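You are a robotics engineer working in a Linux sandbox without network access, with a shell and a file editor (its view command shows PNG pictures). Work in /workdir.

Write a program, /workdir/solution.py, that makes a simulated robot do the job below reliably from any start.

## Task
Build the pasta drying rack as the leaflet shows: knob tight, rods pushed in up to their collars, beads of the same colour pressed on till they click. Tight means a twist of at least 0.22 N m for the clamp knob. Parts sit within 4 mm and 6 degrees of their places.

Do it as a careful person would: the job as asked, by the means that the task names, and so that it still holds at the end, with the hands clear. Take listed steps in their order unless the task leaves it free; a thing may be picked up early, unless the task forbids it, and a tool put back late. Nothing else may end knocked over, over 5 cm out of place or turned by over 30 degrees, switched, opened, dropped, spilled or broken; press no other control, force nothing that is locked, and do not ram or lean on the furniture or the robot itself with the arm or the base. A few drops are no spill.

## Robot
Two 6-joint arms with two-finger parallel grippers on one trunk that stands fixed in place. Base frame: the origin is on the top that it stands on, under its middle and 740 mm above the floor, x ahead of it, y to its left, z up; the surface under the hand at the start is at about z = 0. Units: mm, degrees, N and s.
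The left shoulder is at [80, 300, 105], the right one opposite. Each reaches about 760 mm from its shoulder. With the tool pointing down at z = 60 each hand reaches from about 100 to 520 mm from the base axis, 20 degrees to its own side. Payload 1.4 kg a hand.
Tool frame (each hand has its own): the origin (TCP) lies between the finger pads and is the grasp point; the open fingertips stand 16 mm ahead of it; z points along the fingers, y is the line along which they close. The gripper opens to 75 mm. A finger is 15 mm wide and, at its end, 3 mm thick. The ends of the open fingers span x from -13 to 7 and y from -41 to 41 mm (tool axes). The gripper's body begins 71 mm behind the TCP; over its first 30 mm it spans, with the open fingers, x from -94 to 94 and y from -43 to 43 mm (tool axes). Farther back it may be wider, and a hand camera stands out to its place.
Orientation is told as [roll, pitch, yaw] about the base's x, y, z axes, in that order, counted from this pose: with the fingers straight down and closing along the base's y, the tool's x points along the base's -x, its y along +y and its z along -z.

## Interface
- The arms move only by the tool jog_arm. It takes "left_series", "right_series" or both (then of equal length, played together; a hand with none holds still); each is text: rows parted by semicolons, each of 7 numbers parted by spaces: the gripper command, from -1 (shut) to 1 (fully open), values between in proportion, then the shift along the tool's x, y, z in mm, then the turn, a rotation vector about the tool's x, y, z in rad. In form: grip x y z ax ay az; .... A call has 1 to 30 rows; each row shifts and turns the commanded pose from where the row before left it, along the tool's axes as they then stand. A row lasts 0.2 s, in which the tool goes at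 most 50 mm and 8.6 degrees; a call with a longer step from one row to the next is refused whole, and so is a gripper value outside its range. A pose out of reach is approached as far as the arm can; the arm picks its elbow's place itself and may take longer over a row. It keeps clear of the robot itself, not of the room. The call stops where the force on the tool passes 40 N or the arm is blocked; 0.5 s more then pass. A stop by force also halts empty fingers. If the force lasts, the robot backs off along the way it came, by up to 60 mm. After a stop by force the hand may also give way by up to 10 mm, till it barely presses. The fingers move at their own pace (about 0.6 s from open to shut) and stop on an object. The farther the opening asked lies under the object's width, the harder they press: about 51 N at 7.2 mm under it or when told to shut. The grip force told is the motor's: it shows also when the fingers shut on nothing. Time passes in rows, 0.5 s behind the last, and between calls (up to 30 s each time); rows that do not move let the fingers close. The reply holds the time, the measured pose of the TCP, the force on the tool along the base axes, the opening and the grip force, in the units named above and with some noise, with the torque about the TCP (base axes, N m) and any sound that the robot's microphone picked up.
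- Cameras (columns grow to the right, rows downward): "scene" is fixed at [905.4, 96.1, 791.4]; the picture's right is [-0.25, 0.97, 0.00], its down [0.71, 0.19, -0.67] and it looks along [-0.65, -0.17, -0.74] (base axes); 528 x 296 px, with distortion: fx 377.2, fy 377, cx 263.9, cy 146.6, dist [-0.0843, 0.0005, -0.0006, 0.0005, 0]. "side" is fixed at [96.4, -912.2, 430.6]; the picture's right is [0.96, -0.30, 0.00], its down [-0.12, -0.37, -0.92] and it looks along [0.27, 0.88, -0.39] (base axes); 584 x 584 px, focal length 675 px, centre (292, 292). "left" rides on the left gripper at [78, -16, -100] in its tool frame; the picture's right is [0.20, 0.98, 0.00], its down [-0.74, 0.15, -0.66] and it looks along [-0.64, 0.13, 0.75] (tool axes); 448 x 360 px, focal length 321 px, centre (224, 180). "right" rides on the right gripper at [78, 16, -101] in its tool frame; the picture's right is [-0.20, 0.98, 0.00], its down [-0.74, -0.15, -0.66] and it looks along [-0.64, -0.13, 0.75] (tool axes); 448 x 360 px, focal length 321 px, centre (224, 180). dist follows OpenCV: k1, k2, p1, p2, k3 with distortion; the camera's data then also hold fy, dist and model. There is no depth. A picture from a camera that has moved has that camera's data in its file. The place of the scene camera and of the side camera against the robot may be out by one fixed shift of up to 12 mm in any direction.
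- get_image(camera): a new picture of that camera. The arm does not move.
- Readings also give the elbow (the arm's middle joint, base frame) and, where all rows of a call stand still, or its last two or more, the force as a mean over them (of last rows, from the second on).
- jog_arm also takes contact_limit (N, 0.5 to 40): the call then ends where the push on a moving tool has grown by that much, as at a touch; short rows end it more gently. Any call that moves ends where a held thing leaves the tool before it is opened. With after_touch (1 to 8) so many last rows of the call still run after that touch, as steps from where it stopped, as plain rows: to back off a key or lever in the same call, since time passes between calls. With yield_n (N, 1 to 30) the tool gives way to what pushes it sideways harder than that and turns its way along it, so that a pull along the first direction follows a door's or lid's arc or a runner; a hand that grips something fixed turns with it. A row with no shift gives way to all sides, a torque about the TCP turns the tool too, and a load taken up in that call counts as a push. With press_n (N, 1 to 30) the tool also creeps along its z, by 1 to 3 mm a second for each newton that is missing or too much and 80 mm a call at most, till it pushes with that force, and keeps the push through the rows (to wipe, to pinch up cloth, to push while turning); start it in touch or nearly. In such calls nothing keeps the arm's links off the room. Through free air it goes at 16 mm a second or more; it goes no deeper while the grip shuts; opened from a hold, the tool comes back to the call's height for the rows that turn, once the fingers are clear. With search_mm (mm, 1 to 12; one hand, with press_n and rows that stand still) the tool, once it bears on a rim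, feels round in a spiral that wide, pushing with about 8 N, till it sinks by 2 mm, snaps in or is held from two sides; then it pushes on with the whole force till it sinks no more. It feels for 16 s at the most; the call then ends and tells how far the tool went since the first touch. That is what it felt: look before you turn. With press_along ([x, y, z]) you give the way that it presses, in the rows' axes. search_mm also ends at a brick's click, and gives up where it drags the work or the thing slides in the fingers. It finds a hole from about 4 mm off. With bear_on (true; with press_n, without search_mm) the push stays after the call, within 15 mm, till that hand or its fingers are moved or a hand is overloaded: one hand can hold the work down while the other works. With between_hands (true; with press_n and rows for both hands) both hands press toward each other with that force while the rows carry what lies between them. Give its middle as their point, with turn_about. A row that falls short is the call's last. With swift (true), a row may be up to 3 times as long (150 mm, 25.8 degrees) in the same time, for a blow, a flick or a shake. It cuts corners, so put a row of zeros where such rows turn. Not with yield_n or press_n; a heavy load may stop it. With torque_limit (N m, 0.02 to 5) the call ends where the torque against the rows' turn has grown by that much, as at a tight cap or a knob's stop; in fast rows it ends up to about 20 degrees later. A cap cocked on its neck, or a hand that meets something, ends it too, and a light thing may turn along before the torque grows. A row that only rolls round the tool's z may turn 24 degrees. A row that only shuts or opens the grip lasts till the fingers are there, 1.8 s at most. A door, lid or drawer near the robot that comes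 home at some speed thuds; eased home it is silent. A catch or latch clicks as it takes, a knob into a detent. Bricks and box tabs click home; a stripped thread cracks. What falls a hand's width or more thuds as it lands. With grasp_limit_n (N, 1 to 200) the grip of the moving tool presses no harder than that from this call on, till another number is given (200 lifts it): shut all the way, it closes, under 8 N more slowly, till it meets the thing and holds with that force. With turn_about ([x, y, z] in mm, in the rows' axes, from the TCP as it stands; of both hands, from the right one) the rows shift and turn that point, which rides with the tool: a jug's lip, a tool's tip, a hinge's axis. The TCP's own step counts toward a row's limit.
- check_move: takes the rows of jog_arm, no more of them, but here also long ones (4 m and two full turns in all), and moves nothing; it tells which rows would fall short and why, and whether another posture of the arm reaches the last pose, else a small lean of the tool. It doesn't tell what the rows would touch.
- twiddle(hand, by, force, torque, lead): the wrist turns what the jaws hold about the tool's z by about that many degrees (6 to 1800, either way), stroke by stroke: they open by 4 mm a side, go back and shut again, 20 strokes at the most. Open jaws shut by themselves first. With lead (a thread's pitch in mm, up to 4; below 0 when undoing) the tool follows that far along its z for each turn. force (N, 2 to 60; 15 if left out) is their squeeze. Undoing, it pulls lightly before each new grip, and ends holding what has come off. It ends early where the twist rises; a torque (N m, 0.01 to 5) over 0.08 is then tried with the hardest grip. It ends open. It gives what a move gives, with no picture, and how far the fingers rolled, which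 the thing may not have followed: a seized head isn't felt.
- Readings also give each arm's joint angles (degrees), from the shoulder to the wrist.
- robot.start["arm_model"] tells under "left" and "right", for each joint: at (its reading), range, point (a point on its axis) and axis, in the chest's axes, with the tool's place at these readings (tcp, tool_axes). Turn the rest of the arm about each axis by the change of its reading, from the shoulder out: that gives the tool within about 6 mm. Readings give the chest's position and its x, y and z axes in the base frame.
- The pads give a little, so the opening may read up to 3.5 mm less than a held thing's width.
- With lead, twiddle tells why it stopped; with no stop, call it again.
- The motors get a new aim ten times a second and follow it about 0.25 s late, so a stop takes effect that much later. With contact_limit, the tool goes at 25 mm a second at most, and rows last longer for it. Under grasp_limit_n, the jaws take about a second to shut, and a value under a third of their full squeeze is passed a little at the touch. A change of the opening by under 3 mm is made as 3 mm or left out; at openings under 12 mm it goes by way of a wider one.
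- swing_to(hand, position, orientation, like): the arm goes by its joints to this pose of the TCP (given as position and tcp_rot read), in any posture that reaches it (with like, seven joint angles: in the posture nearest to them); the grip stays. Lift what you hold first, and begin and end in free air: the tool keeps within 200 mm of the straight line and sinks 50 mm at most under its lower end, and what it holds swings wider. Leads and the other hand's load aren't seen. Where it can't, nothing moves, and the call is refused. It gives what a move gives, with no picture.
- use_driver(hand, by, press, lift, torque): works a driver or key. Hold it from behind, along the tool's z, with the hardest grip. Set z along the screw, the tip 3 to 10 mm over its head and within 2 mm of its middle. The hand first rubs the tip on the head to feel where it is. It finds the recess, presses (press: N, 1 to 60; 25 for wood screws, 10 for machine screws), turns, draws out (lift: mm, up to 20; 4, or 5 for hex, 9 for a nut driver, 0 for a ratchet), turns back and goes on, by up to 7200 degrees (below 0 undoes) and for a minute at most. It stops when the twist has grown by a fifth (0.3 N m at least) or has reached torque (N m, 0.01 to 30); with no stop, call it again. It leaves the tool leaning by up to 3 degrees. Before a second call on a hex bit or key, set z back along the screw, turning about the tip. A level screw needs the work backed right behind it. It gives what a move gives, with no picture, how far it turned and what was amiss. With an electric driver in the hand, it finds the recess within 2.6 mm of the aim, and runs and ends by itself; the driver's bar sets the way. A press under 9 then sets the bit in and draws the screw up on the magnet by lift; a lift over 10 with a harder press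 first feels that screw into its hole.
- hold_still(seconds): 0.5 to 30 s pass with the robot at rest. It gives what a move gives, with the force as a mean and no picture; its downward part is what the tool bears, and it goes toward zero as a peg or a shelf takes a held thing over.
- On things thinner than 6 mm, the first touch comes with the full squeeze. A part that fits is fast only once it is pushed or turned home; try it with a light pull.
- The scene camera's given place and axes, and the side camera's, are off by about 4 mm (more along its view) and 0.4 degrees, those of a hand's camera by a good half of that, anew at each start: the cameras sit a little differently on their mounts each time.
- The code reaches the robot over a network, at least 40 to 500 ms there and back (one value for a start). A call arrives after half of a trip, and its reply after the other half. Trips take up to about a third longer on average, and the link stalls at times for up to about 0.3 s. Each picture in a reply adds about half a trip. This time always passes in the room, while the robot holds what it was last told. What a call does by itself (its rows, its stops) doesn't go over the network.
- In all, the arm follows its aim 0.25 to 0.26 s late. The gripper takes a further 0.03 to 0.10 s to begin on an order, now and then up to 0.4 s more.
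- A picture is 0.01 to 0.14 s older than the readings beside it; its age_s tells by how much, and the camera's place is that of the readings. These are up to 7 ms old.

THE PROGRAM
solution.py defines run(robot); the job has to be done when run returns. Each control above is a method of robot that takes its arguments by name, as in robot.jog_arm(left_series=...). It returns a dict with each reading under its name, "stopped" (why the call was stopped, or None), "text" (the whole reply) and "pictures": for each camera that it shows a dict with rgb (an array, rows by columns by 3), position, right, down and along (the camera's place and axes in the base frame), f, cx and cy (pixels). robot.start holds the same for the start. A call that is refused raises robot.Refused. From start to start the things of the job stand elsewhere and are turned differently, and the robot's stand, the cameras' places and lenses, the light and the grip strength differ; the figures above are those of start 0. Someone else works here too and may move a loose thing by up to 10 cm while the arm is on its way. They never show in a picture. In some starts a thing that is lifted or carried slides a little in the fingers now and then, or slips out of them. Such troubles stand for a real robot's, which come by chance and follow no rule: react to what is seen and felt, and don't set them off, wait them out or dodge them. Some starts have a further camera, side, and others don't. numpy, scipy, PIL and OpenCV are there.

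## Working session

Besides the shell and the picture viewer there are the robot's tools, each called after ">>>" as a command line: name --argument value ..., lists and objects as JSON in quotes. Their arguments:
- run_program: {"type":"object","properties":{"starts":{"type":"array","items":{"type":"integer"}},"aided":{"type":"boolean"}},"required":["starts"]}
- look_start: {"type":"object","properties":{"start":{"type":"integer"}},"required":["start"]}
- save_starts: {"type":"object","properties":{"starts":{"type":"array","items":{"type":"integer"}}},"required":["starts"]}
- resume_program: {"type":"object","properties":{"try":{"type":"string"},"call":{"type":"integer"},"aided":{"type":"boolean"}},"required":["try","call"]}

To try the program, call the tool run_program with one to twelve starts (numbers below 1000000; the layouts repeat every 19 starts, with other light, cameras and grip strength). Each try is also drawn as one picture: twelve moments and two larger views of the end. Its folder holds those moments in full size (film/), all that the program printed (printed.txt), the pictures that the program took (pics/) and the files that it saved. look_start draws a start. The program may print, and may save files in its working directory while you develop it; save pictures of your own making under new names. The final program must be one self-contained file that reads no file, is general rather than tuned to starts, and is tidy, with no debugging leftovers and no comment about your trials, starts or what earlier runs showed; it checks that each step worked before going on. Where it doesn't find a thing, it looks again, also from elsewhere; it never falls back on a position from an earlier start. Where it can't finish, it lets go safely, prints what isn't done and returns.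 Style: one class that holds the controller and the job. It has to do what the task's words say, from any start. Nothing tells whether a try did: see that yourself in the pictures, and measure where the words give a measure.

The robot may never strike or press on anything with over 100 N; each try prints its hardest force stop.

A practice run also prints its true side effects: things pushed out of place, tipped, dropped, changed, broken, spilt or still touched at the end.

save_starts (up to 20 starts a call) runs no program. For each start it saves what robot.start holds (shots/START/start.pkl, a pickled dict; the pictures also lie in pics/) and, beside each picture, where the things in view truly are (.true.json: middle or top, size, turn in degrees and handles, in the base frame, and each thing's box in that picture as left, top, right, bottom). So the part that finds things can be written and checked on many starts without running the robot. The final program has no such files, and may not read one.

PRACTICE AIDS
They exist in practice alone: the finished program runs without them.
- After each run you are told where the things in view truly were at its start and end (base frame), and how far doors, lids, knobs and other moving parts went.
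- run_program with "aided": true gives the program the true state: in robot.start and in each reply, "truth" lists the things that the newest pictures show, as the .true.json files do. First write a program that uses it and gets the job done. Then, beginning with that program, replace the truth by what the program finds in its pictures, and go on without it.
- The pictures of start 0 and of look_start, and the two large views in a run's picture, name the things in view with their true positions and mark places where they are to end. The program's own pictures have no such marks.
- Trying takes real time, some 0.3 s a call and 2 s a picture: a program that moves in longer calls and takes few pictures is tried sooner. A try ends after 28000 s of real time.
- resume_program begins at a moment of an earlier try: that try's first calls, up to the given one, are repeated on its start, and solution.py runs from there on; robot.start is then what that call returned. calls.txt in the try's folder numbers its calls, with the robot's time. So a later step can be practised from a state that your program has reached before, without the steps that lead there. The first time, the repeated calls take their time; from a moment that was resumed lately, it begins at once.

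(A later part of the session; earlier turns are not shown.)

```bash
cd /workdir && cat src/e_see.py src/f_move.py
```

```text
# ---------------------------------------------------------------- the controller and the job

MODEL_DOUBT = doubt(0.2, 0.15)
LYING_DOUBT = doubt((30, 30, 0.3), (0.1, 0.1, 12))
LEAST_MATCH, LEAST_WORTH = 0.45, 0.45
SURPRISE = 25.0
RACK_PLAY = doubt((1.5, 1.5, 0.2), (0.5, 0.5, 0.8))
MOST_TROUBLE, GOOD_RACK, EASIEST_RACK = 40.0, 20.0, 10.0
DRAG_FORCE, TIGHT = 4.0, 0.46
REGIONS = {"base": ((300, 0), 220), "tray": ((320, 230), 160), "holder": ((320, -300), 160), "leaflet": ((450, 0), 160)}


class RackBuilder:
    """Keeps one joint estimate of the arms' errors, the cameras and the parts, and builds the rack with it."""

    def __init__(self, robot):
        self.robot, self.random = robot, np.random.default_rng(0)
        self.spread, self.things, self.arms, self.fitted = np.zeros((0, 0)), {}, {}, set()
        for hand in HANDS:
            self.arms[hand] = new_arm(robot.start["arm_model"][hand], np.array(robot.start["chest position"]))
            self.arms[hand].slot = self.add_unknowns(np.diag(JOINT_DOUBTS.ravel() ** 2))
            self.arms[hand].shift_slot = self.add_unknowns(np.eye(3) * 40 ** 2)
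        self.read(robot.start)
        for hand, arm in self.arms.items():
            self.expect(hand, None, arm.reading, doubt(3, 50))
            arm.command = arm.reading
            arm.mount = inv(arm.reading) @ new_view(robot.start["pictures"][hand]).T
            self.add_thing(hand + " camera", new_shape())
            self.put(hand + " camera", hand, arm.mount, doubt(2.5, 0.25))
            self.add_thing(hand + " fingers", finger_outline())
            self.put(hand + " fingers", hand, np.eye(4), doubt(0.15, 0.1))
        self.add_thing("scene camera", new_shape())
        self.put("scene camera", None, new_view(robot.start["pictures"]["scene"]).T, doubt(9, 0.45))
        self.add_thing("mast", tube_shape((30, 0, 0), (-20, 0, 400), 45))
        self.put("mast", None, np.eye(4), doubt(0, 0))
        self.add_thing("tray", tray_shape(), turns=range(-45, 45, 8), step=9)
        self.add_thing("holder", holder_shape(), turns=range(-40, 41, 5), step=9)
        self.add_thing("leaflet", leaflet_shape(), turns=range(-30, 31, 5), step=10, loose=True, roughness=15)
        self.add_thing("base", base_shape(), turns=range(-90, 90, 10), step=9, loose=True)
        self.add_thing("post", post_shape(), turns=range(-90, 90, 30), twins=[90], step=6, level=-12, loose=True)
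        self.add_thing("beam", beam_shape(), turns=range(0, 360, 6), twins=[180], step=6, level=BEAM_HALF[2], loose=True)
        self.add_thing("disc", disc_shape(), loose=True)
        self.add_thing("knob", knob_shape(), loose=True)
        for colour in HOLES:
            self.add_thing(colour + " rod", rod_shape(colour), turns=range(0, 360, 4), level=21, loose=True)
            self.add_thing(colour + " bead", bead_shape(colour), twins=range(30, 360, 30), level=10, loose=True)

    # ------------------------------------------------------------ the estimate

    def add_unknowns(self, spread):
        first = len(self.spread)
        self.spread = block_diag(self.spread, spread)
        return slice(first, len(self.spread))

    def add_thing(self, name, shape, turns=(0,), twins=(), step=4, level=0.0, loose=False, roughness=1.0):
        """A search tries the turns at places a step apart, then the twins: turns that hardly change the outline.

        level tells how high the thing's origin lies over what it rests on."""
        self.things[name] = SimpleNamespace(shape=shape, turns=turns, twins=twins, step=step, level=level, parent=None, rests=[pose(level * Z)],
                                            local=None, lost=False, roughness=roughness, freedom=LYING_DOUBT * loose,
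                                            slot=self.add_unknowns(np.zeros((6, 6))))

    def known(self, name):
        thing = self.things[name]
        return thing.local is not None and not thing.lost and (thing.parent not in self.things or self.known(thing.parent))

    def put(self, name, parent, local, spread):
        """Starts a thing's estimate anew, as a pose on its parent (a hand, another thing or the table)."""
        thing = self.things[name]
        thing.parent, thing.local, thing.lost = parent, local, False
        self.spread[thing.slot] = self.spread[:, thing.slot] = 0
        self.spread[thing.slot, thing.slot] = spread

    def loosen(self, name, spread):
        slot = self.things[name].slot
        self.spread[slot, slot] += spread

    def place(self, name):
        """Where a hand's tool or a thing truly is."""
        if name is None:
            return np.eye(4)
        if name in self.arms:
            return self.arms[name].true
        return self.place(self.things[name].parent) @ self.things[name].local

    def motions(self, name):
        """How a hand or thing moves in the base frame with each of the unknowns."""
        slopes = np.zeros((6, len(self.spread)))
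        if name in self.arms:
            slopes[:, self.arms[name].slot] = self.arms[name].slopes
            slopes[:3, self.arms[name].shift_slot] = np.eye(3)
        elif name is not None:
            slopes = self.motions(self.things[name].parent)
            slopes[:, self.things[name].slot] += adjoint(self.place(name))
        return slopes

    def slopes_between(self, frame, name):
        """How a thing moves against a frame with each of the unknowns, along its own axes."""
        return adjoint(inv(self.place(name))) @ (self.motions(name) - self.motions(frame))

    def spread_between(self, frame, name):
        slopes = self.slopes_between(frame, name)
        return slopes @ self.spread @ slopes.T

    def refresh(self, hand):
        arm = self.arms[hand]
        factors = error_factors(arm, arm.q)
        T, points, axes, _ = chain(arm, arm.q + (arm.errors * factors).sum(0))
        twists = np.radians(np.c_[np.cross(points + arm.shift, axes), axes].T)
        arm.true = shifted(T, arm.shift)
        arm.slopes = (twists[:, None] * factors).reshape(6, -1)

    def learn(self, slopes, information, pull):
        """One Kalman step; pull is the measured difference times its information."""
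        shared = self.spread @ slopes.T
        gain = shared @ np.linalg.inv(np.eye(6) + information @ slopes @ shared)
        change = gain @ pull
        self.spread = self.spread - gain @ information @ shared.T
        self.spread = (self.spread + self.spread.T) / 2
        for thing in self.things.values():
            if thing.local is not None:
                thing.local = nudge(thing.local, change[thing.slot])
        for hand, arm in self.arms.items():
            arm.errors = arm.errors + change[arm.slot].reshape(arm.errors.shape)
            arm.shift = arm.shift + change[arm.shift_slot]
            self.refresh(hand)

    def expect(self, name, frame, local, spread):
        """Takes it as measured that a thing lies at a pose in a frame."""
        information = np.linalg.inv(spread)
        miss = offset(self.place(name), self.place(frame) @ local)
        self.learn(self.slopes_between(frame, name), information, information @ miss)

    def attach(self, name, parent):
        """From now on the thing moves with this parent."""
        thing, change = self.things[name], np.eye(len(self.spread))
        change[thing.slot] = self.slopes_between(parent, name)
        thing.parent, thing.local = parent, inv(self.place(parent)) @ self.place(name)
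        self.spread = change @ self.spread @ change.T

    def note_posture(self, hand, reading, near):
        """Takes in a new reading of the tool; joints that have turned sit anew in their backlash."""
        arm = self.arms[hand]
        q = solve_joints(arm, reading, near)
        q = near if q is None else q
        turn = q - arm.q
        arm.play = np.clip(arm.play + turn / 0.15, -1, 1)
        kept = np.ones(len(self.spread))
        kept[arm.slot][-6:] = np.exp(-np.abs(turn) / 3)
        arm.errors[-1] *= kept[arm.slot][-6:]
        self.spread *= np.outer(kept, kept)
        self.spread[arm.slot, arm.slot] += np.diag((1 - kept[arm.slot] ** 2) * JOINT_DOUBTS.ravel() ** 2)
        arm.q, arm.reading = q, reading
        self.refresh(hand)

    def read(self, reply):
        for hand, arm in self.arms.items():
            self.note_posture(hand, tool_reading(reply, hand), np.array(reply[hand + "_joint angles"])[arm.joints])
            arm.gap, arm.force = reply[hand + "_finger_gap"], np.array(reply[hand + "_force"])
        return reply

    # ------------------------------------------------------------ seeing

    def picture(self, hand):
        view = new_view(self.robot.get_image(camera=hand)["pictures"][hand])
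        arm, other = self.arms[hand], OTHER[hand]
        view.camera, view.hand, view.reading, view.q = hand + " camera", hand, view.T @ inv(arm.mount), arm.q
        view.fingers, view.bodies = hand_shape(round(arm.gap), False), self.bodies(other, self.arms[other].q)
        return self.recall(view)

    def recall(self, view):
        """Sets the estimate to the posture in which a view was taken."""
        if view.hand:
            self.note_posture(view.hand, view.reading, view.q)
        view.T = self.place(view.camera)
        return view

    def solids(self, but=()):
        return [(thing.shape, self.place(name)) for name, thing in self.things.items()
                if name not in but and self.known(name) and thing.shape.solids]

    def blockers(self, view, name):
        """All that may hide a thing in a view."""
        if not self.things[name].shape.solids:
            return [(*body, 0.7) for body in self.solids()]
        own = [(view.fingers, view.T @ inv(self.things[view.camera].local))] if view.hand else []
        return [(*body, 0.7) for body in self.solids([name]) + view.bodies + own]

    def track(self, view, name, guess=None, least=LEAST_MATCH):
        """Fits a thing near its expected pose. Tells whether it is there, or None if the view doesn't show it."""
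        thing, expected, spread = self.things[name], self.place(name), self.spread_between(view.camera, name)
        blockers = self.blockers(view, name)
        starts = [expected] if guess is None else [guess, expected]
        edges = outline(view, thing.shape, starts[0], blockers)
        if len(edges.points) < 20 or np.ptp(edges.pixels, axis=0).max() < 14:
            return None
        slopes = edge_slopes(view, expected, edges)
        blur = np.sqrt(((slopes @ spread) * slopes).sum(1).mean())
        room = 4 * spread + doubt(0.8, 0.6)
        if blur > 2.5:
            steps = self.random.multivariate_normal(np.zeros(6), spread * min(1, 8 / blur) ** 2, 5)
            starts += [nudge(starts[0], step) for step in steps]
        fits = [fit_edges(view, thing.shape, T, expected, room, blockers, int(np.clip(3 + 2 * blur, 4, 12)))
                for T in starts]
        fit = max(filter(None, fits), key=lambda fit: fit.match * fit.count ** 0.3, default=None)
        if fit is None or fit.match < least:
            return False
        step = offset(expected, fit.T)
        noise = thing.roughness ** 2 * MODEL_DOUBT + sight_doubt(view, fit) + doubt(*0.1 * size_of(step))
        if surprise(step, spread + noise) > SURPRISE:
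            if surprise(step, spread + noise + thing.freedom) < SURPRISE:
                self.loosen(name, thing.freedom)
            else:
                noise = noise + np.outer(step, step)
        soften = np.linalg.inv(np.eye(6) + fit.information @ noise)
        pull = (fit.information + np.linalg.inv(room)) @ step
        self.learn(self.slopes_between(view.camera, name), soften @ fit.information, soften @ pull)
        view.T, thing.lost = self.place(view.camera), False
        return True

    def ground(self, point, but=None):
        """The heights on which a thing at a point of the base frame may rest: two where it is near an edge."""
        levels = []
        for name, top in (("base", BASE_TOP), ("tray", TRAY_TOP), ("holder", HOLDER_TOP)):
            if name != but and self.known(name):
                beyond = (np.abs(apply(inv(self.place(name)), point)) - self.things[name].shape.high)[:2].max()
                if beyond < -10:
                    return [top]
                levels += [top] * int(beyond < 10)
        return levels + [0.0]

    def judge(self, views, name, T):
        """How well the views show a thing that lies about at T, and its fit in each of them."""
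        fits, shape = [], self.things[name].shape
        for view in views:
            sway = adjoint(inv(T)) @ view.sway
            spread = sway @ self.spread @ sway.T + doubt((6, 6, 0.3), (0.2, 0.2, 400 / shape.radius))
            fits.append(fit_edges(view, shape, T, T, spread, self.blockers(view, name), 9))
        shown = [fit for fit in fits if fit]
        if not shown:
            return 0, fits
        colours = np.concatenate([fit.colours for fit in shown])
        worth = np.average([fit.match for fit in shown], weights=[fit.count for fit in shown])
        share = min(sum(fit.edges.share for fit in shown), 1)
        return worth * min(share / 0.3, 1) * share ** 0.15 * (1 - 0.5 * (1 - colours).sum() / (len(colours) + 3)), fits

    def find(self, views, name, centre, reach, levels=(0.0,), turns=None):
        """Searches views for a thing that lies, on one of the levels, within reach of a centre."""
        thing, guesses = self.things[name], []
        for view, level in product(views, levels):
            view.sway = self.motions(self.recall(view).camera)
            rests = [flat(0, 0, level + thing.level, turn) for turn in (thing.turns if turns is None else turns)]
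            guesses += [(score, T) for score, T in search_places(view, thing.shape, rests, centre, reach, thing.step)
                        if score > 0.08 and (len(levels) == 1 or level in self.ground(T[:3, 3], name))]
        guesses = [T for _, T in sorted(guesses, key=lambda guess: -guess[0])[:8]]
        guesses += [T @ flat(0, 0, 0, turn) for T in guesses[:2] for turn in thing.twins]
        verdicts = [(*self.judge(views, name, T), T) for T in guesses]
        worth, fits, T = max(verdicts, default=(0, None, None),
                             key=lambda entry: (entry[0] - LEAST_WORTH) * sum(fit.count for fit in entry[1] if fit))
        if worth < LEAST_WORTH:
            return False
        sightings = sorted(((view, inv(view.T) @ fit.T, fit.match * fit.count) for view, fit in zip(views, fits) if fit),
                           key=lambda sighting: -sighting[2])
        self.put(name, None, T, LYING_DOUBT)
        for view, local, _ in sightings:
            self.track(self.recall(view), name, view.T @ local)
        return True

    def look(self, hand, *names):
        """Takes a picture, improves the estimate by the fixed things and the named ones, and tells which it saw."""
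        view = self.picture(hand)
        for name in ("tray", "holder"):
            if self.known(name):
                self.track(view, name)
        return {name: self.known(name) and self.track(view, name) for name in dict.fromkeys(names)}

    # ------------------------------------------------------------ planning

    def aim(self, hand, T, near=None):
        """The joint readings at which the tool truly is at T, or None where that is out of reach."""
        arm = self.arms[hand]
        q = solve_joints(arm, shifted(T, -arm.shift), near)
        q = None if q is None else q - joint_errors(arm, q)
        return q if joint_room(arm, q) > 1.5 and q[2] > 12 else None

    def bodies(self, hand, q, gap=None):
        """The arm's foot and links and its gripper in a posture."""
        arm = self.arms[hand]
        T, _, _, links = chain(arm, q + joint_errors(arm, q))
        gripper = hand_shape(round(arm.gap if gap is None else gap))
        return [(shape, shifted(place, arm.shift)) for shape, place in (*zip(arm.links, links), (gripper, T))]

    def carried(self, name, hand):
        parent = self.things[name].parent
        return parent == hand or parent in self.things and self.carried(parent, hand)

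    def obstacles(self, hand, but=()):
        bodies = self.solids([*but, *(name for name in self.things if self.carried(name, hand))])
        return bodies if OTHER[hand] in but else bodies + self.bodies(OTHER[hand], self.arms[OTHER[hand]].q)

    def load(self, hand, T):
        """What the hand holds, with the tool at T."""
        held = self.arms[hand].held
        return [(self.things[held].shape, T @ self.things[held].local)] if held else []

    def clearance(self, hand, q, obstacles, limit, gap=None, load=True):
        """The least distance, up to the limit, of the arm and its load from the obstacles, the table and itself."""
        bodies = self.bodies(hand, q, gap)
        moving = bodies[-1:] + (self.load(hand, bodies[-1][1]) if load else [])
        for body, guard in zip(moving, (SELF_GUARD, 0)):
            limit = min(limit, apply(body[1], body[0].cloud)[:, 2].min())
            for own in bodies[:2]:
                limit = gap_between(body, own, limit + guard) - guard
        for body, obstacle in product(moving + bodies[1:-1], obstacles):
            limit = gap_between(body, obstacle, limit)
        return limit

    def trouble(self, hand, poses, obstacles, gap):
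        """How awkward it is to take the tool through the poses: 0 with room all round, infinite if it can't be."""
        arm, postures = self.arms[hand], [None]
        for T in poses:
            postures.append(self.aim(hand, T, postures[-1]))
            if postures[-1] is None:
                return np.inf
        room = min(joint_room(arm, q) for q in postures[1:])
        clear = min(self.clearance(hand, q, obstacles, 8, gap, False) for q in postures[1:])
        return np.inf if clear < 0.5 else max(12 - room, 0) ** 2 / 10 + (8 - clear) ** 2 / 5

    def route(self, hand, goal, margin):
        """Postures by which the arm gets to the goal posture clear of everything, or None."""
        arm, obstacles = self.arms[hand], self.obstacles(hand)
        ends = [self.clearance(hand, q, obstacles, margin) - 1.5 for q in (arm.q, goal)]
        nodes = [arm.q, goal, (arm.q + goal) / 2]
        nodes += [q - (0, lift, 0, 0, 0, 0) for q in nodes for lift in (7, 15, 28)]
        nodes += [nodes[self.random.integers(len(nodes))] + self.random.normal(size=6) * (22, 14, 14, 18, 12, 30)
                  - (0, 12, 0, 0, 0, 0) for _ in range(70)]
        nodes = nodes[:2] + [q for q in nodes[2:] if joint_room(arm, q) > 4 and 20 < q[2] < 150 and q[1] > -60]
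        scale = np.array([6, 6, 5, 3, 2.5, 2])
        cost = np.linalg.norm((np.array(nodes)[:, None] - nodes) * scale, axis=2) + 40
        free, tried = set(), set()
        while len(tried) < 150:
            lengths, before = dijkstra(cost, indices=0, return_predecessors=True)
            if not np.isfinite(lengths[1]):
                break
            way = [1]
            while way[0]:
                way.insert(0, before[way[0]])
            for a, b in zip(way, way[1:]):
                if (a, b) not in free:
                    tried.add((a, b))
                    if b > 1 and self.clearance(hand, nodes[b], obstacles, margin) < margin:
                        cost[b] = cost[:, b] = np.inf
                        break
                    steps = np.linspace(nodes[a], nodes[b], int(cost[a, b] / 16) + 2)[1:-1]
                    needs = [min(margin, *(ends[i] + 0.12 * np.linalg.norm((q - nodes[i]) * scale) for i in (0, 1)))
                             for q in steps]
                    if any(self.clearance(hand, steps[i], obstacles, margin) < needs[i]
                           for i in self.random.permutation(len(steps))):
                        cost[a, b] = cost[b, a] = np.inf
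                        break
                    free.add((a, b))
            else:
                return [nodes[i] for i in way]
        return None

    # ------------------------------------------------------------ moving

    def drive(self, ways, **options):
        """Leads each hand's command through its poses; the reply also tells whether all were played."""
        count, before = max(map(len, ways.values())), {hand: (self.arms[hand].q, self.aimed(hand)) for hand in ways}
        ways = {hand: [self.arms[hand].command, *poses, *poses[-1:] * (count - len(poses))] for hand, poses in ways.items()}
        for first in range(0, count, 30):
            parts = {hand: poses[first:first + 31] for hand, poses in ways.items()}
            series = {hand + "_series": ";".join(" ".join(f"{value:.5f}" for value in (self.arms[hand].grip, *offset(a, b)))
                                                 for a, b in zip(poses, poses[1:])) for hand, poses in parts.items()}
            reply = self.read(self.robot.jog_arm(**series, **options))
            reply["done"] = not reply["stopped"] and "out of reach" not in reply["text"]
            for hand, poses in parts.items():
                self.arms[hand].command = poses[-1] if reply["done"] else self.arms[hand].reading
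            if not reply["done"]:
                break
        for hand, (q, aimed) in before.items():
            arm = self.arms[hand]
            arm.push = arm.push * reply["done"]
            arm.slack = np.where(np.abs(arm.q - q) > 0.08, FRICTION * np.sign(arm.q - q),
                                 np.clip(arm.slack + self.aimed(hand) - aimed, -FRICTION, FRICTION)) * reply["done"]
        for arm in self.arms.values():
            if arm.held and arm.gap < arm.width - 4:
                name, arm.held = arm.held, None
                self.attach(name, SEATS[name].parent if name in self.fitted else None)
                self.things[name].lost = name not in self.fitted
                need(False, f"the {name} slipped out of the fingers")
        return reply

    def aimed(self, hand):
        """The joint angles that the arm is told to take."""
        arm = self.arms[hand]
        q = solve_joints(arm, arm.command, arm.q)
        return arm.q if q is None else q

    def pause(self, hand, rows=1, **options):
        return self.drive({hand: [self.arms[hand].command] * rows}, **options)

    def weigh(self, hand, share=0.6):
        """Notes how the joints sag under their command; for a tool that hangs free."""
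        arm = self.arms[hand]
        arm.sag = arm.sag + share * (np.clip(self.aimed(hand) - arm.q - arm.slack - arm.push, -1.2, 1.2) - arm.sag)

    def swing(self, hand, postures):
        """Goes through postures, straight in the joints."""
        arm = self.arms[hand]
        steps = np.vstack([np.linspace(a, b, 12)[:-1] for a, b in zip(postures, postures[1:])] + postures[-1:])
        arm.push = np.zeros(6)
        reply = self.drive({hand: paced([arm.command] + [chain(arm, q)[0] for q in steps[1:]], 30 if arm.held else 45)})
        last = postures[-1] - postures[-2]
        arm.play = np.where(np.abs(last) > 1, np.sign(last), arm.play)
        arm.slack = FRICTION * arm.play
        self.refresh(hand)
        self.weigh(hand)
        return reply["done"]

    def travel(self, hand, T, margin=14.0):
        """Takes the tool to T on a free way."""
        goal = self.aim(hand, T)
        way = None if goal is None else self.route(hand, goal, margin) or self.route(hand, goal, margin / 2)
        return way is not None and self.swing(hand, way)

    def commands(self, hand, poses, pace, force=(0, 0, 0), twist=(0, 0, 0), point=(0, 0, 0)):
        """The commands that take the tool straight through the poses in spite of the joints' friction and sag,
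        and have it end pushing with a force and a twist at a point of the tool."""
        arm = self.arms[hand]
        postures = [arm.q]
        for T in paced([arm.true, *poses], pace):
            q = solve_joints(arm, shifted(T, -arm.shift), postures[-1])
            postures.append(postures[-1] if q is None else q - joint_errors(arm, q))
        slack, push, commands = arm.slack, flex(arm, postures[-1], force, twist, point), [arm.command]
        for before, q, share in zip(postures, postures[1:], np.linspace(0, 1, len(postures))[1:]):
            slack = np.clip(slack + 4 * (q - before), -FRICTION, FRICTION)
            command = chain(arm, q + arm.sag + slack + arm.push + share * (push - arm.push))[0]
            count = int(size_of(offset(commands[-1], command))[1] / max(pace / 5, 2)) + 1
            commands += [blend(commands[-1], command, part) for part in np.linspace(0, 1, count + 1)[1:]]
        arm.push = push
        return commands[1:]

    def move(self, hand, T, pace=15.0, force=(0, 0, 0), twist=(0, 0, 0), point=(0, 0, 0), **options):
        """Takes the tool straight to T."""
        return self.drive({hand: self.commands(hand, [T], pace, force, twist, point)}, **options)

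    def settle(self, hand, goal, point=(0, 0, 0), within=1.0, tries=3, free=(0, 0, 0)):
        """Works a free tool on until a point of it is where it would be at the goal.

        A miss along the direction free counts for less."""
        for _ in range(tries):
            self.weigh(hand)
            miss = apply(self.place(hand), point) - apply(goal, point)
            if (np.linalg.norm(miss - 0.7 * (miss @ free) * np.asarray(free)) < within
                    and size_of(offset(self.place(hand), goal))[1] < 1.2 * within):
                return True
            if not self.move(hand, goal, 8)["done"]:
                break
        return False

    def set_gap(self, hand, gap, force=None):
        self.arms[hand].grip = float(np.clip(2 * gap / FULL_GAP - 1, -1, 1))
        return self.pause(hand, **({"grasp_limit_n": force} if force else {}))

    def go_see(self, hand, points, distance, toward=None, lean=10.0, row=115, extra=()):
        """Takes the camera to where it has the points in sight, as near as may be to the wished direction."""
        arm, points = self.arms[hand], np.atleast_2d(points)
        middle, mount = points.mean(0), self.things[hand + " camera"].local
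        toward = bearing(arm, middle) if toward is None else toward
        sight = unit((0, (row - 180) / 321, 1))
        obstacles, failures = self.obstacles(hand) + list(extra), 0
        blockers = [(*body, 0) for body in obstacles if gap_between(body, (POINT, pose(middle)), 12) >= 12]
        choices = sorted(product((0, 12, -12, 25, -25, 45, -45, 70, -70), (0, 10, -10, 20, 32), (1, 1.15, 0.87, 1.35)),
                         key=lambda c: abs(c[0]) + 1.3 * abs(c[1]) + 90 * abs(c[2] - 1))
        for turn, more, scale in choices:
            R = heading(toward + turn, lean + more)
            T = pose(middle - R @ apply(mount, scale * distance * sight), R)
            q = self.aim(hand, T)
            if (q is not None and q[1] > -50 and self.clearance(hand, q, obstacles, 18) >= 18
                    and hidden((T @ mount)[:3, 3], points, blockers).mean() < 0.3):
                if self.travel(hand, T):
                    return True
                failures += 1
                if failures > 3:
                    break
        return False

    def go_home(self, hand, margin):
        goal = self.lookout(hand, -10)
        if np.abs(goal - self.arms[hand].q).max() < 5:
            return True
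        way = self.route(hand, goal, margin)
        return way is not None and self.swing(hand, way)

    def park(self, hand):
        """Takes a hand up and back; the other one makes way for it if need be."""
        for margin in (14, 7, 3):
            if self.go_home(hand, margin) or self.go_home(OTHER[hand], margin) and self.go_home(hand, margin):
                return
        need(False, f"the {hand} hand found no way back")
```

```bash
cd /workdir && cat src/g_find.py src/h_hands.py src/i_fit.py
```

```text
    # ------------------------------------------------------------ finding the things

    def lookout(self, hand, turn):
        """A posture high up and near the arm's foot, turned toward the other arm."""
        arm = self.arms[hand]
        turn *= -np.sign(arm.foot[1])
        return solve_joints(arm, pose(arm.foot + spin(Z, turn) @ (190, 0, 205), heading(turn, 11)))

    def arm_bodies(self):
        return [body for hand, arm in self.arms.items() for body in self.bodies(hand, arm.q)]

    def look_round(self):
        """Lifts the hands and turns them over the table. Gives the fixed camera's view and each hand's views."""
        shots, views = [(self.robot.start["pictures"]["scene"], self.arm_bodies())], {hand: [] for hand in HANDS}
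        for hand, arm in self.arms.items():
            self.move(hand, pose((*arm.reading[:2, 3], 230), heading(0, 28)), 30)
            self.swing(hand, [arm.q, self.lookout(hand, -25)])
        for hand, arm in self.arms.items():
            for turn in (58, 30, 0):
                self.swing(hand, [arm.q, self.lookout(hand, turn)])
                views[hand].append(self.picture(hand))
                if turn == 58:
                    shots.append((self.robot.get_image(camera="scene")["pictures"]["scene"], self.arm_bodies()))
        overview = new_view(patched(shots))
        overview.camera, overview.hand, overview.bodies = "scene camera", None, []
        return overview, views

    def survey(self):
        """Finds the trays, the leaflet and the parts, and learns the arms' errors on the way."""
        overview, views = self.look_round()
        self.take_bearings(overview, views)
        rods = self.views_of("right", self.place("holder"), ((None, 5, 0, 0), (50, 15, 0, 0), (-35, 15, 0, 0)))
        parts = self.views_of("left", self.place("tray"), ((None, 5, -30, 0), (-50, 15, 0, -40), (20, 15, 40, 0)))
        self.find_parts(rods, parts)

    def views_of(self, hand, T, ways):
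        views = []
        for toward, lean, x, y in ways:
            if self.go_see(hand, apply(T, (x, y, 20)), 285, toward, lean, 140):
                views.append(self.picture(hand))
        return views

    def take_bearings(self, overview, views):
        for name in ("base", "tray", "holder"):
            self.find([overview], name, *REGIONS[name])
        for hand in HANDS:
            names = [name for name in ("base", "tray") if self.known(name)]
            for view in views[hand]:
                self.track(self.recall(view), hand + " fingers")
            tilt = pose(R=search_tilt(views[hand], [(self.things[name].shape, self.place(name)) for name in names]))
            guesses = [{name: inv(view.T @ tilt) @ self.place(name) for name in names} for view in views[hand]]
            for view, guess in zip(views[hand], guesses):
                for name in names:
                    self.track(self.recall(view), name, view.T @ guess[name], 0.6)
        both = views["left"] + views["right"]
        for name in ("base", "tray", "leaflet"):
            if not self.known(name):
                self.find(both, name, *REGIONS[name])
        self.find(views["left"], "post", self.place("tray")[:3, 3], 130, [TRAY_TOP])

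    def find_parts(self, rods, parts):
        holder = self.place("holder")
        for colour in HOLES:
            self.find(rods, colour + " rod", holder[:3, 3], 100, [HOLDER_TOP], yaw_of(holder) + np.array([-3, 0, 3]))
        for view in rods:
            self.track(self.recall(view), "holder")
        if not self.known("post"):
            self.find(parts, "post", self.place("tray")[:3, 3], 130, [TRAY_TOP])
        for name in ("beam", *(colour + " bead" for colour in HOLES), "disc", "knob"):
            self.find(parts, name, self.place("tray")[:3, 3], 140, [TRAY_TOP])
        for view in parts:
            self.track(self.recall(view), "tray")

    def locate(self, name):
        """Searches for a thing whose place isn't known: where it was last, and from there on over the whole table."""
        thing = self.things[name]
        if self.known(name):
            return
        last = self.place(name if thing.local is not None else "tray")
        spots = sorted(grid(range(160, 620, 150), range(-450, 451, 150), 0), key=lambda spot: np.linalg.norm(spot - last[:3, 3]))
        turns = yaw_of(last) + np.arange(-80, 90, 10) if name == "base" else None
        for spot in [last[:3, 3] * (1, 1, 0), *spots]:
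            for hand in sorted(HANDS, key=lambda hand: (bool(self.arms[hand].held), np.linalg.norm(self.arms[hand].foot - spot))):
                if self.go_see(hand, spot + 20 * Z, 320, None, 5, 130):
                    view = self.picture(hand)
                    for fixed in ("tray", "holder"):
                        self.track(view, fixed)
                    levels = {level for corner in grid(*[(-130, 0, 130)] * 2, 0) for level in self.ground(spot + corner, name)}
                    if self.find([view], name, spot, 150, [0] if name == "base" else sorted(levels), turns):
                        return
                    break
        need(False, f"the {name} is nowhere to be seen")

    # ------------------------------------------------------------ choosing grasps

    def handiest(self, hand, ways, obstacles, gap, limit):
        """Of several ways, each a list of the tool's poses, the cost and the number of the easiest under a limit."""
        best = (limit, None)
        for cost, i in sorted((strain(self.arms[hand], way[0]), i) for i, way in enumerate(ways)):
            if cost >= best[0]:
                break
            best = min(best, (cost + self.trouble(hand, ways[i], obstacles, gap), i), key=lambda choice: choice[0])
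        return best

    def best_seat(self, hand, name, grasp, limit=np.inf, parent=None, obstacles=None):
        """Of the seated poses that look the same, the cost of the easiest for a part held so, and that pose."""
        seat = SEATS[name]
        parent = self.place(seat.parent) if parent is None else parent
        if obstacles is None:
            obstacles = self.obstacles(hand, [name, OTHER[hand], seat.parent, "beam", "disc"])
        seats = [seat.local @ same for same in kind_of(name).sames]
        ways = [[parent @ shifted(local, -back * seat.way) @ grasp for back in np.linspace(0, seat.over + HOVER, 3)]
                for local in seats]
        cost, i = self.handiest(hand, ways, obstacles, width_in(name, grasp) + 6, limit)
        return (np.inf, None) if i is None else (cost, seats[i])

    def best_reach(self, hand, name, lying, grasp, limit=np.inf):
        """Of the grasps that are alike on a part that lies so, the cost of the easiest, and that grasp."""
        kind = kind_of(name)
        tools = [lying @ same @ grasp for same in kind.sames]
        ways = [[T, T @ pose(-APPROACH / 2 * Z), T @ pose(-APPROACH * Z), shifted(T, LIFT * Z)] for T in tools]
        obstacles = self.obstacles(hand, [name, OTHER[hand]])
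        cost, i = self.handiest(hand, ways, obstacles, width_in(name, grasp) + kind.opening, limit)
        return (np.inf, None) if i is None else (cost, kind.sames[i] @ grasp)

    def plan_grasp(self, name):
        """The hand and the tool's pose on a part by which it is best taken from where it lies to its seat."""
        kind, best = kind_of(name), (MOST_TROUBLE, None, None)
        for (rank, grasp), hand in product(enumerate(kind.grasps), kind.hands):
            cost = 0.7 * rank + 2 * kind.hands.index(hand)
            cost += self.best_seat(hand, name, grasp, best[0] - cost)[0]
            more, grasp = self.best_reach(hand, name, self.place(name), grasp, best[0] - cost)
            if grasp is not None:
                best = (cost + more, hand, grasp)
        return best[1:]

    def free_rests(self, name, near):
        """Poses in which a part could lie on the table or the tray clear of all else, nearest to a point first."""
        thing, others = self.things[name], self.solids([name])
        spots = grid(np.arange(140, 540, 40), np.arange(-400, 401, 40), 0)
        for spot, rest, turn in product(sorted(spots, key=lambda spot: np.linalg.norm(spot - near * (1, 1, 0))),
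                                        thing.rests[:1], range(0, 360, 15)):
            T = flat(*spot, turn) @ rest
            corners = apply(T, grid(*np.array([thing.shape.low, thing.shape.high]).T))
            levels = {level for corner in corners for level in self.ground(corner)}
            if levels in ({0}, {TRAY_TOP}):
                T = shifted(T, levels.pop() * Z)
                if all(gap_between((thing.shape, shifted(T, 25 * Z)), body, 18) >= 18
                       and (body[0].paint == PAINTS.index("tray") or gap_between((thing.shape, T), body, 18) >= 18)
                       for body in others):
                    yield T

    def lay_anew(self, name):
        """Lays a part down so that a hand can then take it to its seat."""
        kind = kind_of(name)
        gives = [(hand, grasp) for hand, grasp in product(kind.hands, kind.grasps)
                 if self.best_seat(hand, name, grasp)[0] < MOST_TROUBLE / 2]
        takes = [(hand, inv(self.things[name].local)) for hand, arm in self.arms.items() if arm.held == name]
        if not takes:
            choices = [(*self.best_reach(hand, name, self.place(name), grasp), hand)
                       for hand, grasp in product(HANDS, kind.holds)]
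            takes = [(hand, grasp) for cost, grasp, hand in sorted(choices, key=lambda choice: choice[0])
                     if cost < MOST_TROUBLE / 2]
        need(gives and takes, f"no hand can move the {name}")
        for limit in (8, MOST_TROUBLE / 2):
            for T in self.free_rests(name, self.place(name)[:3, 3]):
                for hand, grasp in takes:
                    _, laid = self.best_reach(hand, name, T, grasp, limit)
                    if laid is not None:
                        if any(self.best_reach(other, name, T, give, limit)[1] is not None for other, give in gives):
                            if not self.arms[hand].held:
                                self.pick(hand, name, grasp)
                            return self.lay(hand, name, T @ laid @ inv(grasp))
                        break
        need(False, f"there is no room to turn the {name} round")

    # ------------------------------------------------------------ handling

    def take_in_hand(self, hand, name):
        """The jaws have centred the part and squared it."""
        kind, arm, local = kind_of(name), self.arms[hand], inv(self.place(hand)) @ self.place(name)
        for axis in kind.axes:
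            direction = local[:3, :3] @ axis
            square = direction * ((0, 1, 0) if abs(direction[1]) > 0.7 else (1, 0, 1))
            local = turned(local, align(direction, square), np.zeros(3))
        spread = adjoint(inv(local))
        self.put(name, hand, shifted(local, -Y * local[1, 3]), spread @ doubt((1.5, 0.3, 1.5), (0.8, 2, 0.8)) @ spread.T)
        self.things[name].freedom = spread @ doubt((6, 0.5, 6), (1.5, 8, 1.5)) @ spread.T
        arm.held, arm.width = name, arm.gap

    def see_or_lose(self, hand, name):
        """Looks at a part. One that doesn't show where it should be counts as lost, or else the rack under it."""
        if self.look(hand, *self.rack_with(name))[name] is False:
            self.things["base" if name in self.fitted else name].lost = True
            need(False, f"the {name} is not where it was")

    def rack_with(self, name):
        """The things to look at along with a part."""
        return [part for part in ("base", "post", "beam") if name in self.fitted and part in self.fitted] + [name]

    def grip(self, hand, name, grasp):
        """Goes to a part and shuts the jaws on it."""
        arm, width = self.arms[hand], width_in(name, grasp)
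        self.set_gap(hand, width + kind_of(name).opening)
        need(self.travel(hand, self.place(name) @ grasp @ pose(-APPROACH * Z)), f"there is no way to the {name}")
        for back in (18, 0):
            self.see_or_lose(hand, name)
            self.weigh(hand)
            self.move(hand, self.place(name) @ grasp @ pose(-back * Z), 8)
        self.settle(hand, self.place(name) @ grasp, within=1.3)
        self.set_gap(hand, 0)
        if abs(arm.gap - width + 1) > 3.5:
            self.set_gap(hand, width + kind_of(name).opening)
            self.move(hand, self.place(hand) @ pose(-APPROACH * Z), 10)
            self.see_or_lose(hand, name)
            need(False, f"the jaws missed the {name}")
        self.take_in_hand(hand, name)

    def pick(self, hand, name, grasp):
        if not self.arms[OTHER[hand]].held:
            self.park(OTHER[hand])
        self.grip(hand, name, grasp)
        self.move(hand, shifted(self.place(hand), LIFT * Z), 8)
        self.look(hand, name)

    def let_go(self, hand, parent, local, spread):
        """Opens the jaws on a part that now sits on a parent, and draws the tool back along the fingers."""
        arm = self.arms[hand]
        name, arm.held = arm.held, None
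        self.put(name, parent, local, spread)
        self.things[name].freedom = LYING_DOUBT * (parent is None)
        self.move(hand, self.place(hand))
        self.set_gap(hand, arm.width + kind_of(name).opening)
        self.move(hand, self.place(hand) @ pose(-45 * Z), 10)

    def tool_for(self, name, T):
        """Where the tool must be for the part in its jaws to be at T."""
        return T @ inv(self.things[name].local)

    def lay(self, hand, name, T):
        need(self.travel(hand, self.tool_for(name, shifted(T, LIFT * Z))), f"there is no way to lay the {name} down")
        self.look(hand, name)
        self.move(hand, self.tool_for(name, shifted(T, 4 * Z)), 8)
        self.weigh(hand)
        self.move(hand, self.tool_for(name, shifted(T, -2 * Z)), 3)
        self.let_go(hand, None, T, doubt((4, 4, 0.3), (0.1, 0.1, 3)))
        self.see_or_lose(hand, name)

    def fetch(self, name):
        """Gets a part into a hand that can take it to its seat."""
        for hand, arm in self.arms.items():
            if arm.held == name:
                if self.best_seat(hand, name, inv(self.things[name].local))[0] < MOST_TROUBLE:
                    return hand
                self.lay_anew(name)
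        self.locate(name)
        if self.plan_grasp(name)[0] is None:
            self.lay_anew(name)
        hand, grasp = self.plan_grasp(name)
        need(hand, f"no hand can take the {name}")
        self.pick(hand, name, grasp)
        return hand

    # ------------------------------------------------------------ fitting a part

    def off_seat(self, name):
        """Where a part's tip is against its seat, in its parent's axes."""
        seat = SEATS[name]
        return apply(inv(self.place(seat.parent)) @ self.place(name), seat.tip) - apply(seat.local, seat.tip)

    def short_of_seat(self, name):
        return -self.off_seat(name) @ SEATS[name].way

    def tool_at(self, name, local, back, aside=0):
        """The tool's pose with its part a length back from the seat."""
        seat = SEATS[name]
        return self.tool_for(name, self.place(seat.parent) @ shifted(local, aside - back * seat.way))

    def bring(self, name):
        """Takes a part to just before its seat. Gives the hand, and the seat as it suits that hand."""
        self.locate("base")
        hand = self.fetch(name)
        _, local = self.best_seat(hand, name, inv(self.things[name].local))
        need(local is not None and self.travel(hand, self.tool_at(name, local, SEATS[name].over + HOVER)),
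             f"there is no way to the seat of the {name}")
        return hand, local

    def watch(self, hand, name, local, points, distance, toward, lean):
        """Posts the other hand's camera where it sees points of the parent while the part goes in."""
        extra = []
        for back in np.linspace(0, SEATS[name].over, 3):
            T = self.tool_at(name, local, back)
            extra += self.bodies(hand, self.aim(hand, T)) + self.load(hand, T)
        self.go_see(OTHER[hand], apply(self.place(SEATS[name].parent), points), distance, toward, lean, 125, extra)

    def sight(self, hand, name):
        """Looks at a held part and its parent with both hands' cameras."""
        parent = SEATS[name].parent
        if "knob" in self.fitted:
            self.loosen("beam", RACK_PLAY)
        seen = [self.look(eye, *self.rack_with(parent), name) for eye in (OTHER[hand], hand)]
        if not any(view[parent] for view in seen):
            self.things["base"].lost = True
            need(False, f"the {parent} is not where it was")
        need(any(view[name] for view in seen), f"the {name} does not show in the fingers")

    def advance(self, hand, name, local, probe, aside):
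        """Takes a part in as deep as the probe. Tells whether it has kept up with the hand's command."""
        back = SEATS[name].depth - probe
        self.move(hand, self.tool_at(name, local, back, aside), 3 if probe < 30 else 6)
        if self.short_of_seat(name) < back + 4.5 and probe < 30 and back:
            self.sight(hand, name)
        return self.short_of_seat(name) < back + 4.5

    def enter(self, hand, name, local):
        """Finds the way in for a held part. Each miss makes the places around it less likely."""
        seat = SEATS[name]
        across = ring(seat.way, 4)[:2]
        cells = grid(*[np.arange(-6, 6.1, 0.5)] * 2, 0)[:, :2]
        catches = np.exp(-(np.linalg.norm(cells[:, None] - cells, axis=2) / 1.6) ** 2)
        odds = np.ones(len(cells))
        if seat.over > seat.depth:
            self.sight(hand, name)
            self.move(hand, self.tool_at(name, local, seat.depth + 10), 6)
        for attempt in range(14):
            if attempt % 2 == 0:
                self.sight(hand, name)
                self.weigh(hand)
            slopes = across @ local[:3, :3] @ np.c_[np.eye(3), np.cross(np.eye(3), seat.tip).T]
            spread = slopes @ self.spread_between(seat.parent, name) @ slopes.T + 0.8 ** 2 * np.eye(2)
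            prior = (1 + (cells @ np.linalg.inv(spread) * cells).sum(1) / 4) ** -3
            aside = cells[(catches @ (odds * prior)).argmax()] @ across
            for _ in range(3):
                self.move(hand, self.tool_at(name, local, seat.depth + 3.5, aside), 4)
                self.weigh(hand)
                if np.linalg.norm(across @ (self.off_seat(name) - aside)) < 1.2:
                    break
            start = self.off_seat(name)
            if self.advance(hand, name, local, seat.probes[0], aside):
                tip, along = adjoint(pose(seat.tip)), np.abs(seat.way @ local[:3, :3])
                self.expect(name, seat.parent, shifted(local, -self.short_of_seat(name) * seat.way),
                            tip @ doubt(0.7 + 50 * along, 50) @ tip.T)
                return
            tried = across @ (start + self.off_seat(name)) / 2
            odds *= 1 - 0.8 * np.exp(-(np.linalg.norm(cells - tried, axis=1) / 1.4) ** 2)
            self.move(hand, self.tool_at(name, local, seat.depth + 9, aside), 5)
        need(False, f"the {name} found no way in")

    def work_in(self, hand, name, local):
        """Takes an entered part on, stage by stage. Where it catches or binds, it is eased back and lined up anew."""
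        seat = SEATS[name]
        for before, probe in zip(seat.probes, seat.probes[1:]):
            aside = 0
            for attempt in range(10):
                if self.advance(hand, name, local, probe, aside):
                    break
                caught = probe < 30
                back = seat.depth - before + 3 if caught else self.short_of_seat(name) + 2
                aside = self.random.normal(size=2) @ ring(seat.way, 4)[:2] * (0.5 + 0.15 * attempt)
                self.move(hand, self.tool_at(name, local, back, aside), 4)
                if attempt % 3 == 2 or not caught:
                    self.sight(hand, name)
                    self.move(hand, self.tool_at(name, local, back, aside), 4)
            else:
                need(False, f"the {name} is stuck in its hole")

    def seat(self, hand, name, local, force):
        """Pushes a part that is in its hole home, checks that it is, and lets go."""
        seat = SEATS[name]
        for more in (0, 1, 2):
            self.move(hand, self.tool_at(name, local, 0), 5, (force + more) * self.place(seat.parent)[:3, :3] @ seat.way)
            self.sight(hand, name)
            if self.short_of_seat(name) < 2:
                break
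        need(self.short_of_seat(name) < 3, f"the {name} did not go home")
        self.fitted.add(name)
        self.release(hand)

    def release(self, hand):
        """Lets go of a fitted part."""
        name = self.arms[hand].held
        self.let_go(hand, SEATS[name].parent, SEATS[name].local, kind_of(name).play)

    def recover(self):
        """After a failed attempt: ends any push, lets go of the rack and draws a loose part off its seat."""
        self.drive({hand: self.commands(hand, [self.place(hand)], 10) for hand in HANDS})
        for hand, arm in self.arms.items():
            name = arm.held
            if name and name not in self.fitted and self.short_of_seat(name) < SEATS[name].over + 5 \
                    and np.linalg.norm(np.cross(self.off_seat(name), SEATS[name].way)) < 25:
                back = SEATS[name].over + HOVER - self.short_of_seat(name)
                self.move(hand, shifted(self.place(hand), -back * self.place(SEATS[name].parent)[:3, :3] @ SEATS[name].way), 6)
        for hand, arm in self.arms.items():
            if arm.held in self.fitted:
                self.release(hand)
```

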